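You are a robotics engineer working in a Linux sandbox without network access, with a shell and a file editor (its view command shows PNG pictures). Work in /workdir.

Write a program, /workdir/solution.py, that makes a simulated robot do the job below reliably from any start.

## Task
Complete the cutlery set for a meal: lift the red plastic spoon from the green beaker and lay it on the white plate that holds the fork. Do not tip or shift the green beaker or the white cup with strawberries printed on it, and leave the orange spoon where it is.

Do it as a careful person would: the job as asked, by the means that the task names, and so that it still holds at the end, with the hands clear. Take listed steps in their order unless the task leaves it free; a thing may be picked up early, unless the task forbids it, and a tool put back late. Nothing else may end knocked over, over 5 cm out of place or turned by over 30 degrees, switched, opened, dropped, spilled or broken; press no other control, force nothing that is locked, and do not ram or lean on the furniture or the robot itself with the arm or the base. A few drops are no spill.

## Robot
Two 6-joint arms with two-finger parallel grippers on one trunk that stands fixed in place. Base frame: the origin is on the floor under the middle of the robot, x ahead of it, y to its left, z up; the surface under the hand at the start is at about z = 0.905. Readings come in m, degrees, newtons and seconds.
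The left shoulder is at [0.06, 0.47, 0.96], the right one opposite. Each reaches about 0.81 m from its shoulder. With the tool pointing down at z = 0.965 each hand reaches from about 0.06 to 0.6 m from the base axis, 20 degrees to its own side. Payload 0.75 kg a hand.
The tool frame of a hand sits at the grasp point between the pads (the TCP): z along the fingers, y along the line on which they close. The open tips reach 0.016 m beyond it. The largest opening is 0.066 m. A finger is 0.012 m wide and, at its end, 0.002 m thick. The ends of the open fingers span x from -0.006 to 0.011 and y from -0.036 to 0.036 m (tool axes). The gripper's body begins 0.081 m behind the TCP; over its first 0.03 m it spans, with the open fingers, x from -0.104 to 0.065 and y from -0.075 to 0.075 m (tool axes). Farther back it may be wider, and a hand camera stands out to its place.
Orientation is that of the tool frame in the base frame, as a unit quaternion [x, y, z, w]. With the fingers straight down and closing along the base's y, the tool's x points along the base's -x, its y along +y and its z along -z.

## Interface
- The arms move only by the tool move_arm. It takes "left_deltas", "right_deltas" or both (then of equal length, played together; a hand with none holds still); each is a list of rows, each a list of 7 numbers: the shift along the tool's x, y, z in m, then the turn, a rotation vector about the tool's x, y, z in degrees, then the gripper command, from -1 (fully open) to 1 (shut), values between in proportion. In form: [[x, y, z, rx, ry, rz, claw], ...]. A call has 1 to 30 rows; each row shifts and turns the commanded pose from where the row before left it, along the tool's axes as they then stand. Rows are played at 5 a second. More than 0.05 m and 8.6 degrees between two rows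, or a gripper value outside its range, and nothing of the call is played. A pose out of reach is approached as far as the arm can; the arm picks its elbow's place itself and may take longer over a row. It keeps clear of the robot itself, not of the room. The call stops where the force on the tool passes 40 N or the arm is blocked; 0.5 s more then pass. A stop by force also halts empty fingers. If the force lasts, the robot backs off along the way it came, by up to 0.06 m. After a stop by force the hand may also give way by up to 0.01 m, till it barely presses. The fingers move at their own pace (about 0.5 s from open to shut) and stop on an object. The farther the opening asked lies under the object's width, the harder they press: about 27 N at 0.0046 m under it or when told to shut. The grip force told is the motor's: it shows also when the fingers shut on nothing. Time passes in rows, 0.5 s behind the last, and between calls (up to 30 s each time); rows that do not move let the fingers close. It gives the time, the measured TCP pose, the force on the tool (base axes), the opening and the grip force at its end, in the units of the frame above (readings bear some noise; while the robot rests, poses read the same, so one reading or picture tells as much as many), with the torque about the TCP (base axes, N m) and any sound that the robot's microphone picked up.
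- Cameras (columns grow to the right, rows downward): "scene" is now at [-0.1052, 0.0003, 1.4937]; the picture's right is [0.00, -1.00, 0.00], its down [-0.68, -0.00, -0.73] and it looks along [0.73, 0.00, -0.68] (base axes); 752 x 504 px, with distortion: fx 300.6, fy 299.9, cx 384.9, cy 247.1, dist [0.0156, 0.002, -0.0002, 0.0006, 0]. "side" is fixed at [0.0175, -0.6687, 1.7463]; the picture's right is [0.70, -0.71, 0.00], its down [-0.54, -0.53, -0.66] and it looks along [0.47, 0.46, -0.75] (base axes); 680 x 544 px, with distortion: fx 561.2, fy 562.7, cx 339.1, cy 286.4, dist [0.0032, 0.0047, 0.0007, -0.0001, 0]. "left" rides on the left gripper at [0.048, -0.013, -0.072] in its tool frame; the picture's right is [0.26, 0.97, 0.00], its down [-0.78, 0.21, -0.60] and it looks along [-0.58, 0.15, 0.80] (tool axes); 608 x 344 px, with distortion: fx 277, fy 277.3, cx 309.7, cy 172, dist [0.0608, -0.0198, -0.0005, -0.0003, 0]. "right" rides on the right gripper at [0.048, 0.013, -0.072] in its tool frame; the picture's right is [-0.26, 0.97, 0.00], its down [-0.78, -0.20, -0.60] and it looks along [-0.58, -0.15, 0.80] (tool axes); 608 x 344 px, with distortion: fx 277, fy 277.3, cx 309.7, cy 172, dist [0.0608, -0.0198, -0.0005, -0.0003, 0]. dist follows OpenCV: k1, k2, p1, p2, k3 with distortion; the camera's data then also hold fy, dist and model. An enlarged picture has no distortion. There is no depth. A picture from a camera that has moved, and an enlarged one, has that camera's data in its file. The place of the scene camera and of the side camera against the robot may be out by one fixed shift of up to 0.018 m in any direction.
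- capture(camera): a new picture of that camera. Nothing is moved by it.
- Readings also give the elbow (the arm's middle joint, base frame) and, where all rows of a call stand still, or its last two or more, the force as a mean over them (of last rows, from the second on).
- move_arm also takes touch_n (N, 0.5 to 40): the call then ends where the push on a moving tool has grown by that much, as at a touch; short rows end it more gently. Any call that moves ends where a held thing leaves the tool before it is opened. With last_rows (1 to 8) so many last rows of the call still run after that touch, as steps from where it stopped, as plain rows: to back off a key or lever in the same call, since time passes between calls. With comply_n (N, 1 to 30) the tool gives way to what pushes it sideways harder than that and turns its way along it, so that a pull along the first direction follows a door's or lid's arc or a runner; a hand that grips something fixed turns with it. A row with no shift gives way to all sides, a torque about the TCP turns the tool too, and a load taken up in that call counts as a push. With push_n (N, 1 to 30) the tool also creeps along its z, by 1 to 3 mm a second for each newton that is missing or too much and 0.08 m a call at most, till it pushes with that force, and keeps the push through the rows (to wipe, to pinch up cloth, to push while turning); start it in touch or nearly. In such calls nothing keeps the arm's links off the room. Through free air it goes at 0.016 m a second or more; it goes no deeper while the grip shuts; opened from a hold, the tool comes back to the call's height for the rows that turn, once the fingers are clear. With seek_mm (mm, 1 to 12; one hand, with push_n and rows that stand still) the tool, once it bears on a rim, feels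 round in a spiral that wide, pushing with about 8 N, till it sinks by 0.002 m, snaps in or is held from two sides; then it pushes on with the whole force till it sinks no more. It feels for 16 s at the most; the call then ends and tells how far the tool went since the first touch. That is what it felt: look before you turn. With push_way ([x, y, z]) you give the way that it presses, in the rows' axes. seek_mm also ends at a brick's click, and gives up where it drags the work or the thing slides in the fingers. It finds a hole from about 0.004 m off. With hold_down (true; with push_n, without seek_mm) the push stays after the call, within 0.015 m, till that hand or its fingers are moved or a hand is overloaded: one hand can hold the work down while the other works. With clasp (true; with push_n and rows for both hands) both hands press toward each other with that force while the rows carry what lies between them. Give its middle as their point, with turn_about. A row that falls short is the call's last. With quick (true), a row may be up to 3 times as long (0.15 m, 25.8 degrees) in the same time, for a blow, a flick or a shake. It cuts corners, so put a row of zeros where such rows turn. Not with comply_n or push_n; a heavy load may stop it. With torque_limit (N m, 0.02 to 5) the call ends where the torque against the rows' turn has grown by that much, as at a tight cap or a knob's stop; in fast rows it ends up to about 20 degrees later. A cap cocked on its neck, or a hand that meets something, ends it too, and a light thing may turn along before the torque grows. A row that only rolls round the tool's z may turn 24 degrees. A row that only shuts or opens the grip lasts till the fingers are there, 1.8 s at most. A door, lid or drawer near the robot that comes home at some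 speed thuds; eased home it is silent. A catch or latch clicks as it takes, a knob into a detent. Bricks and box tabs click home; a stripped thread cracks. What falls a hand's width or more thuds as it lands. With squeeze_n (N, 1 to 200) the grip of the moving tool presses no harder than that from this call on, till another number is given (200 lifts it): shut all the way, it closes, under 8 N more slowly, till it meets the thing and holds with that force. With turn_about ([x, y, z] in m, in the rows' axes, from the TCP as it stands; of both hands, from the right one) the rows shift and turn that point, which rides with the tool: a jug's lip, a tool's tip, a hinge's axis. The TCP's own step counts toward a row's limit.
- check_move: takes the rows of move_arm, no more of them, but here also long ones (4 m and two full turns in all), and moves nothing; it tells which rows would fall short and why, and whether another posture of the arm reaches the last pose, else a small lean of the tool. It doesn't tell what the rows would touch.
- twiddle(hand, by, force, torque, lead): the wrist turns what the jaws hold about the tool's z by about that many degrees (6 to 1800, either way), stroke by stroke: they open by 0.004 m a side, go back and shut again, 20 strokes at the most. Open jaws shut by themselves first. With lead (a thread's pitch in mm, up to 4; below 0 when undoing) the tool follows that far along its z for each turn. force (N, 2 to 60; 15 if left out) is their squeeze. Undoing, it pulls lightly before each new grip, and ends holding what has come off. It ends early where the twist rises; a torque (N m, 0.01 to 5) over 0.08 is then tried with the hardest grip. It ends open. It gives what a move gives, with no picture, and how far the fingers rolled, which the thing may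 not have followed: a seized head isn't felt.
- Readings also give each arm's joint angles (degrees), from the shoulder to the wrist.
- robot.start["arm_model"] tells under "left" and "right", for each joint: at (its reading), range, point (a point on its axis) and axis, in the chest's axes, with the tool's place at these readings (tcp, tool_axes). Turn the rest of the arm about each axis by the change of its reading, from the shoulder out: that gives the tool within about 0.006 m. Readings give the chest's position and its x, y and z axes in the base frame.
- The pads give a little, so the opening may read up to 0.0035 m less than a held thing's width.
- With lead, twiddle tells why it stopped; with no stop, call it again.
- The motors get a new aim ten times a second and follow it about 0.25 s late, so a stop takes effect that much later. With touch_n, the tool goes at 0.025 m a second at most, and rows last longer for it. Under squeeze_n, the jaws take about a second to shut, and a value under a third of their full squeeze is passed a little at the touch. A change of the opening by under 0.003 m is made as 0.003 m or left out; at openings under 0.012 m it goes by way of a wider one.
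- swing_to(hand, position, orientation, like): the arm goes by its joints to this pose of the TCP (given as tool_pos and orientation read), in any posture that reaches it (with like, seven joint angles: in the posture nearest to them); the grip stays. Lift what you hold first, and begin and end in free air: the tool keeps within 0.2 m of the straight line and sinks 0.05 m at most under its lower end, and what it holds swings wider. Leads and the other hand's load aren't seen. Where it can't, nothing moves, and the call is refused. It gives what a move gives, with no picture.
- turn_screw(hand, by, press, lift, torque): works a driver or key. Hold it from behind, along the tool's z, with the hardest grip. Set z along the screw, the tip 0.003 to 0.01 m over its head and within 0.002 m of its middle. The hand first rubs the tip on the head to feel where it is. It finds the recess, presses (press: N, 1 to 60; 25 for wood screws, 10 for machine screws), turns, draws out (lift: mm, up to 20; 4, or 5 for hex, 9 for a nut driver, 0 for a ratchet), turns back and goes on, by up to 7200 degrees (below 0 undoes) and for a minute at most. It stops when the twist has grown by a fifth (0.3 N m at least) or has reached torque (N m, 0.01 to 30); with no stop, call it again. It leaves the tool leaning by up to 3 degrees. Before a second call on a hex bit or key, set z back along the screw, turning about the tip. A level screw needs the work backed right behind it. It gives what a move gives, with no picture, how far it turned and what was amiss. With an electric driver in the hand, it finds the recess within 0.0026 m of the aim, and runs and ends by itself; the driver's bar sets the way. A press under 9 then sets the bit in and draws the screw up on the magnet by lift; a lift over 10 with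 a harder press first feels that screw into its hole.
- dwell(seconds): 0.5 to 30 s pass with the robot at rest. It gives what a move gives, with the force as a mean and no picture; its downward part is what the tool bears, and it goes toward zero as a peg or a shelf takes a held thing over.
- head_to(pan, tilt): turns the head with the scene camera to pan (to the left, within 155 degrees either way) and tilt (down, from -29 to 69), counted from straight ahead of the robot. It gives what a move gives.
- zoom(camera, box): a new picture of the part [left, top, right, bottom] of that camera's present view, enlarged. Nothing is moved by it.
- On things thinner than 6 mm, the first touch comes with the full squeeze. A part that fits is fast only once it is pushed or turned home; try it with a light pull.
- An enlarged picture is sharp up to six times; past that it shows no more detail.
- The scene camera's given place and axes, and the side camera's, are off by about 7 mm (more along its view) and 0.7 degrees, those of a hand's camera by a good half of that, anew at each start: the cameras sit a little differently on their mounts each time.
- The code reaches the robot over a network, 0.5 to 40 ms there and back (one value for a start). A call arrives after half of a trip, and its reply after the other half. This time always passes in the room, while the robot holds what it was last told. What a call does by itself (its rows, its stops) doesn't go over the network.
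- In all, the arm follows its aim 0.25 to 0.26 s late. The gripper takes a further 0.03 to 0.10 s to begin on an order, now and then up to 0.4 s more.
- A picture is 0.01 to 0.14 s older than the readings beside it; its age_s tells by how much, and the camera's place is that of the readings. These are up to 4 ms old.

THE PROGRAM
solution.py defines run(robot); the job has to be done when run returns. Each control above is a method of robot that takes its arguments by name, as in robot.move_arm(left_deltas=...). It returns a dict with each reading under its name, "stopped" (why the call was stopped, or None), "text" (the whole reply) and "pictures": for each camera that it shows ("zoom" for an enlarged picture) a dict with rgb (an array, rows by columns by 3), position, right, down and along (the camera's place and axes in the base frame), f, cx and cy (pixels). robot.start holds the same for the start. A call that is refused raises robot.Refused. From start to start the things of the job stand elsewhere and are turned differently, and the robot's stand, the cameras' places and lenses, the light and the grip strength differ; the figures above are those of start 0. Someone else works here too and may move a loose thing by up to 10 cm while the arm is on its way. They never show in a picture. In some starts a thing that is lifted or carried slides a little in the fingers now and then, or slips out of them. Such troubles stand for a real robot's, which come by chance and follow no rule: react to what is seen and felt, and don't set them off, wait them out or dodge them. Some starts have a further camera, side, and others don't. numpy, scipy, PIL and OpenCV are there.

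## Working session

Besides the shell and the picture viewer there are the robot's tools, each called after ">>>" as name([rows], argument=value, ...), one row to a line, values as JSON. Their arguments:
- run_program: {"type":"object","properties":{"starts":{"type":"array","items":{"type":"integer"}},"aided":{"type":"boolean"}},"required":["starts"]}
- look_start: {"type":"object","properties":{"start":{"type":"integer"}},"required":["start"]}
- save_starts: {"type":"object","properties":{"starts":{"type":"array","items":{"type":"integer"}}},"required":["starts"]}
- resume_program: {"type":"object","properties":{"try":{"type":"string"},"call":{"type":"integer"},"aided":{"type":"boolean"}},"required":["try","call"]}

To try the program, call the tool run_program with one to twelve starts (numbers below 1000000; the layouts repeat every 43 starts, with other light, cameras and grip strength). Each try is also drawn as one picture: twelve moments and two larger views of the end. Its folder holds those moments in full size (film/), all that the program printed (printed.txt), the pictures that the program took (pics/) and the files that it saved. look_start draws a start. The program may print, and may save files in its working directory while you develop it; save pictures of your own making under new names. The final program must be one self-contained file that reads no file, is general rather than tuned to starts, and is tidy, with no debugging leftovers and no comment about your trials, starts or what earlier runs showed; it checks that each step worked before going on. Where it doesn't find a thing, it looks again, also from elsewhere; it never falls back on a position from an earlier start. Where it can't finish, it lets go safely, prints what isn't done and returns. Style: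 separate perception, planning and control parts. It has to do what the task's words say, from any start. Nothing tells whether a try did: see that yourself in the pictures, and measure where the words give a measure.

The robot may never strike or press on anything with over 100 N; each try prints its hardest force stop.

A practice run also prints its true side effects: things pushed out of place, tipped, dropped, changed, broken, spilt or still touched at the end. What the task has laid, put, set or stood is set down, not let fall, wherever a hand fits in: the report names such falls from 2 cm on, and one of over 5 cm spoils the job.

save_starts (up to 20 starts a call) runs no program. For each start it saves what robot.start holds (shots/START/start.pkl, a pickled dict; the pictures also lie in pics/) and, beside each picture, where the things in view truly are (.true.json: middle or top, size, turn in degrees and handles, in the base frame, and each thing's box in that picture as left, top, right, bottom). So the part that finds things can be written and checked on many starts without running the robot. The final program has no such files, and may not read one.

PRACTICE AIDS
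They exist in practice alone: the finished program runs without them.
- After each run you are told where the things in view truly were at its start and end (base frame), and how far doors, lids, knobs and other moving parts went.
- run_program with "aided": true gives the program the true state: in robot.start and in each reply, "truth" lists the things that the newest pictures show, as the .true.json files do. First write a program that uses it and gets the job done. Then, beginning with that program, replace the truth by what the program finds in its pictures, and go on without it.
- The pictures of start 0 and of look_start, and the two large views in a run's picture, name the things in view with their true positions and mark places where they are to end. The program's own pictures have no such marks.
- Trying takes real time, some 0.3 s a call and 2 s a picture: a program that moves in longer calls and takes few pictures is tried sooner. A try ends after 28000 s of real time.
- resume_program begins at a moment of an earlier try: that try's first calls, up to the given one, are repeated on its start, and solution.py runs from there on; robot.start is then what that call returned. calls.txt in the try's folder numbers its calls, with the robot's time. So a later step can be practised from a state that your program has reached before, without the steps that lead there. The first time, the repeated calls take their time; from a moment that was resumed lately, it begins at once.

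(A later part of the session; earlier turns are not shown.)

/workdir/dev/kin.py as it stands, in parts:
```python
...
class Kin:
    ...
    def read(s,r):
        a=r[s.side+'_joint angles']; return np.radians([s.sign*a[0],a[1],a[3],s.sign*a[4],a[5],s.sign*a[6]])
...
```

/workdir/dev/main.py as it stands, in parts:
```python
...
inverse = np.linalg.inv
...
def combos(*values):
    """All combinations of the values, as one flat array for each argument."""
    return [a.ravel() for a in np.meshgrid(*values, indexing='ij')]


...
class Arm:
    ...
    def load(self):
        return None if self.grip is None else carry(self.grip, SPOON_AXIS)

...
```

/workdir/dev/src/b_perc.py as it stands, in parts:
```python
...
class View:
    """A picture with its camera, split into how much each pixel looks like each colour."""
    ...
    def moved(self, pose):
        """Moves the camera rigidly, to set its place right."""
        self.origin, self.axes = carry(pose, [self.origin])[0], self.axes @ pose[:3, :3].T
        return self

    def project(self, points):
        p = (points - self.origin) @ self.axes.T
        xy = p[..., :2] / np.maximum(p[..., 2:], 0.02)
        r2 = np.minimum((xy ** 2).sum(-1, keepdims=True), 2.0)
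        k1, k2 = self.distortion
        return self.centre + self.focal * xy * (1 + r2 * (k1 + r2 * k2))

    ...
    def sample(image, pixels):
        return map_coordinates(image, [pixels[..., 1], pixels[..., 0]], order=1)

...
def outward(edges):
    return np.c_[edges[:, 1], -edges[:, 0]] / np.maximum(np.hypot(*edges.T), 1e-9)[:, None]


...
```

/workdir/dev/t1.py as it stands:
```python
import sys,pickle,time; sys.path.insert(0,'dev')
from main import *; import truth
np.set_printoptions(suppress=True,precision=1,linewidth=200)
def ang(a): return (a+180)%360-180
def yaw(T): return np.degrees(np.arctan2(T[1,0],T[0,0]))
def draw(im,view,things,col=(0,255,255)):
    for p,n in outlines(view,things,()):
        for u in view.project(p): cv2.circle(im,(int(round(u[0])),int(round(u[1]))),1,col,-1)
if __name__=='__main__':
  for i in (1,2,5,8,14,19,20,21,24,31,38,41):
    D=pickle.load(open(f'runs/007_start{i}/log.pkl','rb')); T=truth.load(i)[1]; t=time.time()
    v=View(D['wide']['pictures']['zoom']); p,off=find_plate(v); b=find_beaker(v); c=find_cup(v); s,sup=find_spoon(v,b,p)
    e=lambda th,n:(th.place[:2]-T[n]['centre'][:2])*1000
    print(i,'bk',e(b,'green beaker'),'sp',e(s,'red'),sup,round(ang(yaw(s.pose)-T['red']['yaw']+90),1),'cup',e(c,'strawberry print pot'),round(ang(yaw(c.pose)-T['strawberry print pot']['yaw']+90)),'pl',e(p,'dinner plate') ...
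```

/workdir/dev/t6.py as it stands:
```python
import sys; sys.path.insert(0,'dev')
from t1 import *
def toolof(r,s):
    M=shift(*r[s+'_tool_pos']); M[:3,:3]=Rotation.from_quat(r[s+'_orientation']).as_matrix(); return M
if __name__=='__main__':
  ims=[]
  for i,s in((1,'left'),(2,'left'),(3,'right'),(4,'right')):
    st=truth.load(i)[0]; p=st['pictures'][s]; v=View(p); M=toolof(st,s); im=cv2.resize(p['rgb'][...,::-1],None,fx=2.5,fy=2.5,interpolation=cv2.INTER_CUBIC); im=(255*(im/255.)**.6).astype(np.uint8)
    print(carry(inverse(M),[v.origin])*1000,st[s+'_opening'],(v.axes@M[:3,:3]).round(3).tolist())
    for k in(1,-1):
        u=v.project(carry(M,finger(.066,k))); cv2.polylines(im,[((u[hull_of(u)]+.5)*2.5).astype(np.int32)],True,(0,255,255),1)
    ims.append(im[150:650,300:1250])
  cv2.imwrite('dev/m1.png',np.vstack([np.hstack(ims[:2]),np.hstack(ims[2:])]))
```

View /workdir/dev/m1.png

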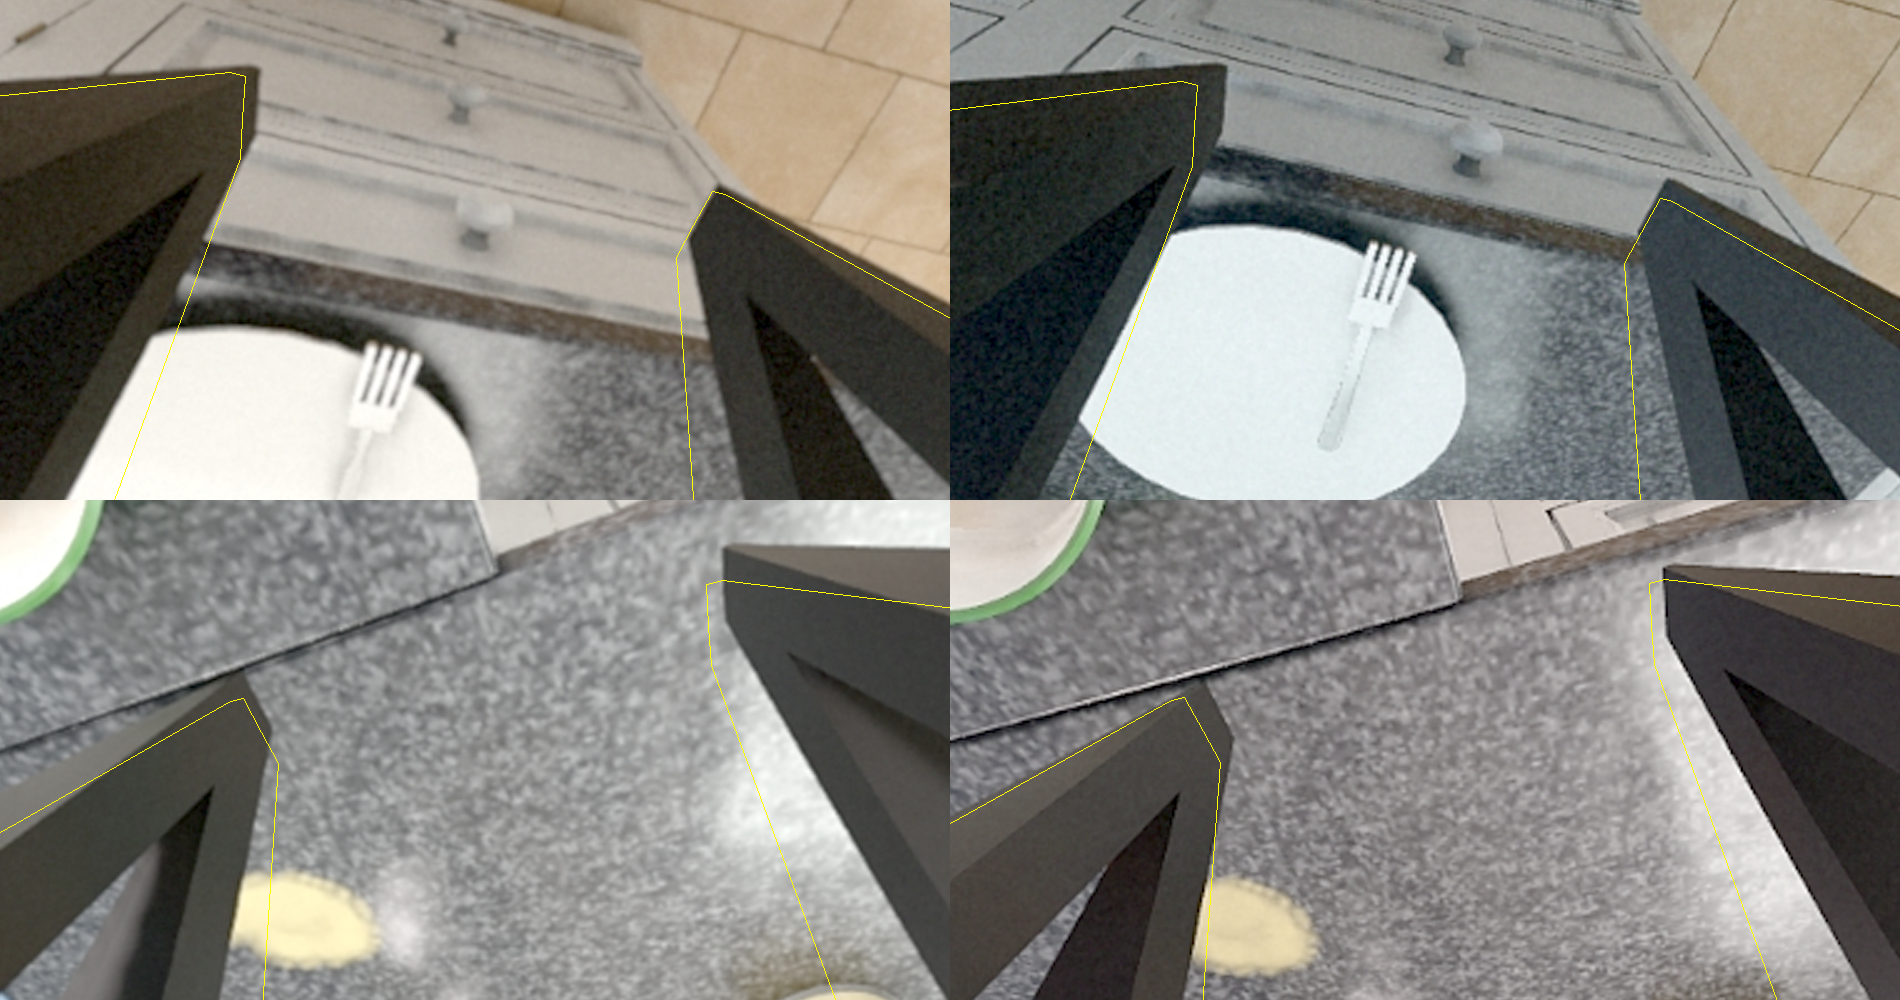

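```bash
cd /workdir; cat > dev/cal3.py <<'EOF'
import sys,glob; sys.path.insert(0,'dev')
from t6 import *
from scipy.optimize import least_squares
np.set_printoptions(precision=2)
def corners(s,o,sd):
    P=np.array([[s[0],s[1],-.02],[s[2],s[3],s[4]],[s[5],s[6],s[7]],[s[8],s[9],-.02]]); P[:,1]=(P[:,1]+o/2)*sd; return P
def tv(p,M):
    v=View(p); v.moved(inverse(M)); g=cv2.GaussianBlur(np.log(p['rgb'].mean(2).astype(np.float32)+25),(0,0),1); v.g=g; v.rgb=p['rgb']; del v.likeness,v.signal; return v
def ld(a,b,u): e=b-a; return ((u-a)@np.array([e[1],-e[0]]))/np.hypot(*e)
st=truth.load(1)[0]; v=tv(st['pictures']['left'],toolof(st,'left'))
obs={-1:[(119.5,91.5),(223.1,86.7),(221.9,112.3),(147.5,259.5)],1:[(499.5,181.5),(406.7,133.1),(396.3,154.3),(417.1,259.5)]}
S0=np.array([15,12,9,0,16,-1,0,16,-8,0])/1000
def r0(s):
    out=[]
    for sd,o in obs.items():
        u=v.project(corners(s,.066,sd)); o=np.array(o); out+=[*(u[1:3]-o[1:3]).ravel(),ld(u[0],u[1],o[0]),ld(u[2],u[3],o[3])]
    return np.r_[out,(s-S0)/.005]
s=least_squares(r0,S0).x; print(s*1000)
G=[]
for i in range(40):
    st=truth.load(i)[0]
    for h in('left','right'): G.append([(tv(st['pictures'][h],toolof(st,h)),st[h+'_opening'])])
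for f in sorted(glob.glob('runs/00[89]_*/log.pkl')):
    st,L=pickle.load(open(f,'rb')); H={h:[(tv(st['pictures'][h],toolof(st,h)),st[h+'_opening'])] for h in('left','right')}
    for n,k,r in L:
        if 'left_opening' in r: last=r
        elif n=='capture' and k['camera'] in H and len(H[k['camera']])<6 and last[k['camera']+'_opening']>.03: h=k['camera']; H[h].append((tv(r['pictures'][h],toolof(last,h)),last[h+'_opening']))
    G+=[x for x in H.values() if len(x)>1]
def samples(s,v,o):
    P=[];N=[];I=[]
    for sd in(1,-1):
        c=corners(s,o,sd); u=v.project(c)
        for k,(a,b,n) in enumerate(((.3,.93,12),(.2,.8,6),(.07,.7,12))):
            P.append(c[k]+np.linspace(a,b,n)[:,None]*(c[k+1]-c[k])); N.append(np.repeat(outward(u[k+1:k+2]-u[k]),n,0)); I+=[(sd,k)]*n
    return np.vstack(P),np.vstack(N),I
grid=np.stack(combos(*[np.arange(-.008,.0081,.001)]*3),-1)
for it in range(3):
    E=[];Tt=[]
    for g in G:
        sc=-(grid**2).sum(1)/.004**2*.004
        for v,o in g:
            P,N,I=samples(s,v,o); u=v.project(P-grid[:,None]); sc+=np.minimum(np.abs(v.sample(v.g,u+2*N)-v.sample(v.g,u-2*N)),.5).mean(1)
        t=grid[sc.argmax()]; Tt.append(t); e=[]
        for v,o in g:
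            P,N,I=samples(s,v,o); d=np.arange(-5,5.1,.25); u=v.project(P-t)[:,None]+d[:,None]*N[:,None]; a=np.abs(v.sample(v.g,u+N[:,None])-v.sample(v.g,u-N[:,None])); ok=a.max(1)>.12
            e.append((u[np.arange(len(P)),a.argmax(1)][ok],np.array(I)[ok]))
        E.append(e)
    def res(g,e,s,t):
        out=[t/.004]
        for (v,o),(u,I) in zip(g,e):
            for sd in(1,-1):
                c=v.project(corners(s,o,sd)-t)
                out+=[ld(c[k],c[k+1],u[(I[:,0]==sd)&(I[:,1]==k)]) for k in range(3)]
        return np.concatenate(out)
    from scipy.sparse import lil_matrix
    n=[len(res(g,e,s,t)) for g,e,t in zip(G,E,Tt)]; sp=lil_matrix((sum(n)+13,10+3*len(G))); sp[:,:10]=1; sp[-3:,:]=1; c=np.r_[0,np.cumsum(n)]
    y0=np.r_[s,np.ravel(Tt)]; sp[-3:,:]=0
    for k in range(len(G)): sp[c[k]:c[k+1],10+3*k:13+3*k]=1
    f=lambda y:np.concatenate([res(g,e,y[:10]/1000,y[10+3*k:13+3*k]/1000) for k,(g,e) in enumerate(zip(G,E))]+[(y[:10]/1000-S0)/.01,np.zeros(3)])
    r=least_squares(f,y0*1000,jac_sparsity=sp,loss='cauchy',f_scale=1,max_nfev=40); s=r.x[:10]/1000; T=r.x[10:].reshape(-1,3)
    print(s*1000,'med res',np.median(np.abs(r.fun)).round(2),'mean t L',T[:80:2].mean(0),'R',T[1:80:2].mean(0),'sd',T.std(0),'max',np.abs(T).max(0))
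print(T[80:].T)
ims=[]
for k in(0,3,80,83,85,88):
    v,o=G[k][-1]; im=(255*(v.rgb[...,::-1]/255.)**.6).astype(np.uint8).copy()
    for sd in(1,-1): cv2.polylines(im,[(v.project(corners(s,o,sd)-T[k]/1000)*16).astype(np.int32)],False,(0,255,255),1,cv2.LINE_AA,4)
    ims.append(im)
cv2.imwrite('dev/m1.png',np.vstack([np.hstack(ims[:3]),np.hstack(ims[3:])]))
EOF
time python3 dev/cal3.py
```

```text
[16.62 16.08 11.59 -2.53 11.08  3.77 -2.99  9.64 -7.45 -0.31]
[16.51 16.19 11.66 -2.29 11.24  2.52 -2.65  9.9  -8.18  0.26] med res 0.58 mean t L [0.45 1.01 0.68] R [ 0.27 -0.97  1.01] sd [2.95 2.57 3.7 ] max [8.18 7.26 8.3 ]
[16.46 16.3  11.45 -2.05 11.64  2.05 -2.37 10.65 -9.04  0.69] med res 0.58 mean t L [0.46 0.88 0.59] R [ 0.41 -0.98  0.46] sd [2.88 2.6  3.52] max [8.19 7.42 8.36]
[16.44 16.31 11.15 -1.79 12.3   1.65 -2.12 11.15 -9.65  0.98] med res 0.57 mean t L [0.44 0.79 0.53] R [ 0.43 -0.91  0.32] sd [2.91 2.59 3.55] max [8.18 7.61 8.35]
[[-1.22 -4.2   2.27 -5.31  0.65  5.74 -2.35  1.03  0.35  5.83  2.18 -5.08]
 [ 1.36 -3.06 -1.66 -0.01  0.06 -0.11  5.77  1.12  0.17  3.26 -0.53  2.89]
 [ 1.12  7.1  -3.93  8.35 -3.16 -1.98  8.06  3.11  2.22 -4.96 -1.09  0.06]]
real	0m39.739s
user	0m38.320s
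sys	0m1.491s
```

View /workdir/dev/m1.png

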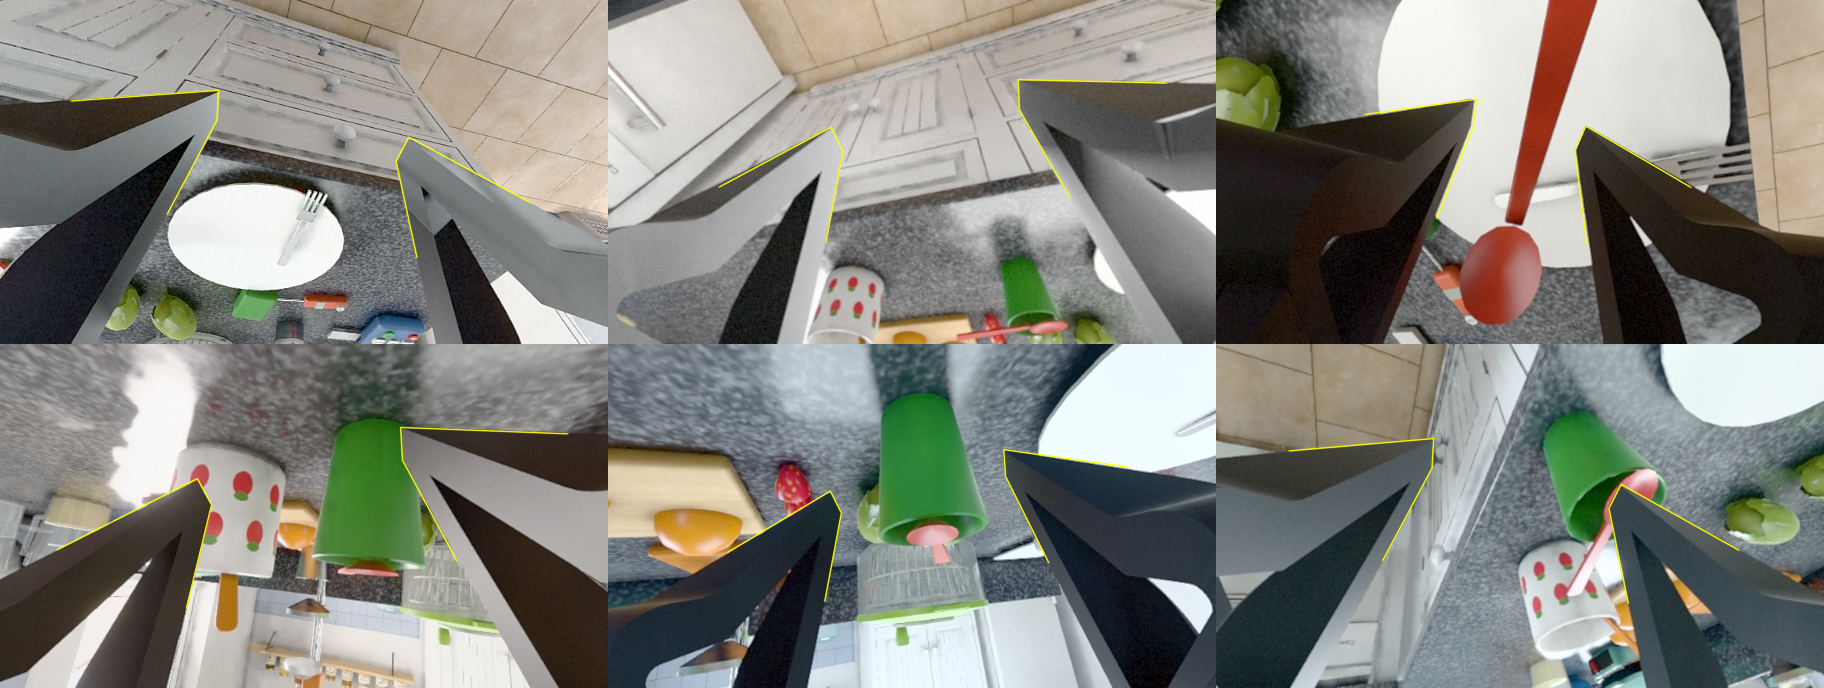

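```bash
cd /workdir; python3 - <<'EOF'
s=open('dev/cal3.py').read()
s=s.replace("S0=np.array([15,12,9,0,16,-1,0,16,-8,0])/1000","S0=np.array([15,16,9,0.5,16,-1,0,16,-10,0])/1000; W=np.array([10,10,10,10,.003,10,10,.003,10,.01])/1000")
s=s.replace("(s-S0)/.005]","(s-S0)/W]").replace("(y[:10]/1000-S0)/.01,","(y[:10]/1000-S0)/W,").replace("loss='cauchy',f_scale=1,max_nfev=40","loss='soft_l1',f_scale=.7,max_nfev=60,x_scale='jac'").replace("np.arange(-.008,.0081,.001)","np.arange(-.01,.0101,.00125)")
open('dev/cal3.py','w').write(s)
EOF
time python3 dev/cal3.py
```

```text
[16.1  17.81  9.52 -0.91 16.    0.45 -0.93 16.   -7.93  0.  ]
[ 15.01  20.42   9.04   0.11  16.    -1.17  -0.01  16.   -13.29   3.04] med res 0.43 mean t L [ 0.62  0.05 -0.71] R [ 0.63  0.02 -0.82] sd [3.09 2.67 4.06] max [ 9.23  8.99 11.43]
[ 14.96  20.06   8.82   0.33  16.    -1.53   0.21  16.   -14.23   3.6 ] med res 0.44 mean t L [ 0.64 -0.06 -1.28] R [ 0.71  0.16 -1.61] sd [3.08 2.66 4.05] max [ 9.37  9.19 12.23]
[ 14.98  20.03   8.86   0.25  16.    -1.45   0.12  16.   -13.87   3.36] med res 0.43 mean t L [ 0.57 -0.01 -1.03] R [ 0.62  0.07 -1.25] sd [3.06 2.67 4.03] max [ 9.27  9.1  11.9 ]
[[-0.26 -3.84  2.86 -5.5   1.1   6.53 -1.71  1.14  1.05  6.68  3.8  -4.87]
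 [ 0.48 -1.96 -2.73  0.95 -0.99  0.91  5.45  1.64 -0.89  4.83 -1.94  4.36]
 [-2.24  4.88 -5.99  7.43 -5.17 -3.98  5.66  2.8  -0.38 -7.56 -5.71 -2.37]]
real	0m49.867s
user	0m48.870s
sys	0m1.163s
```

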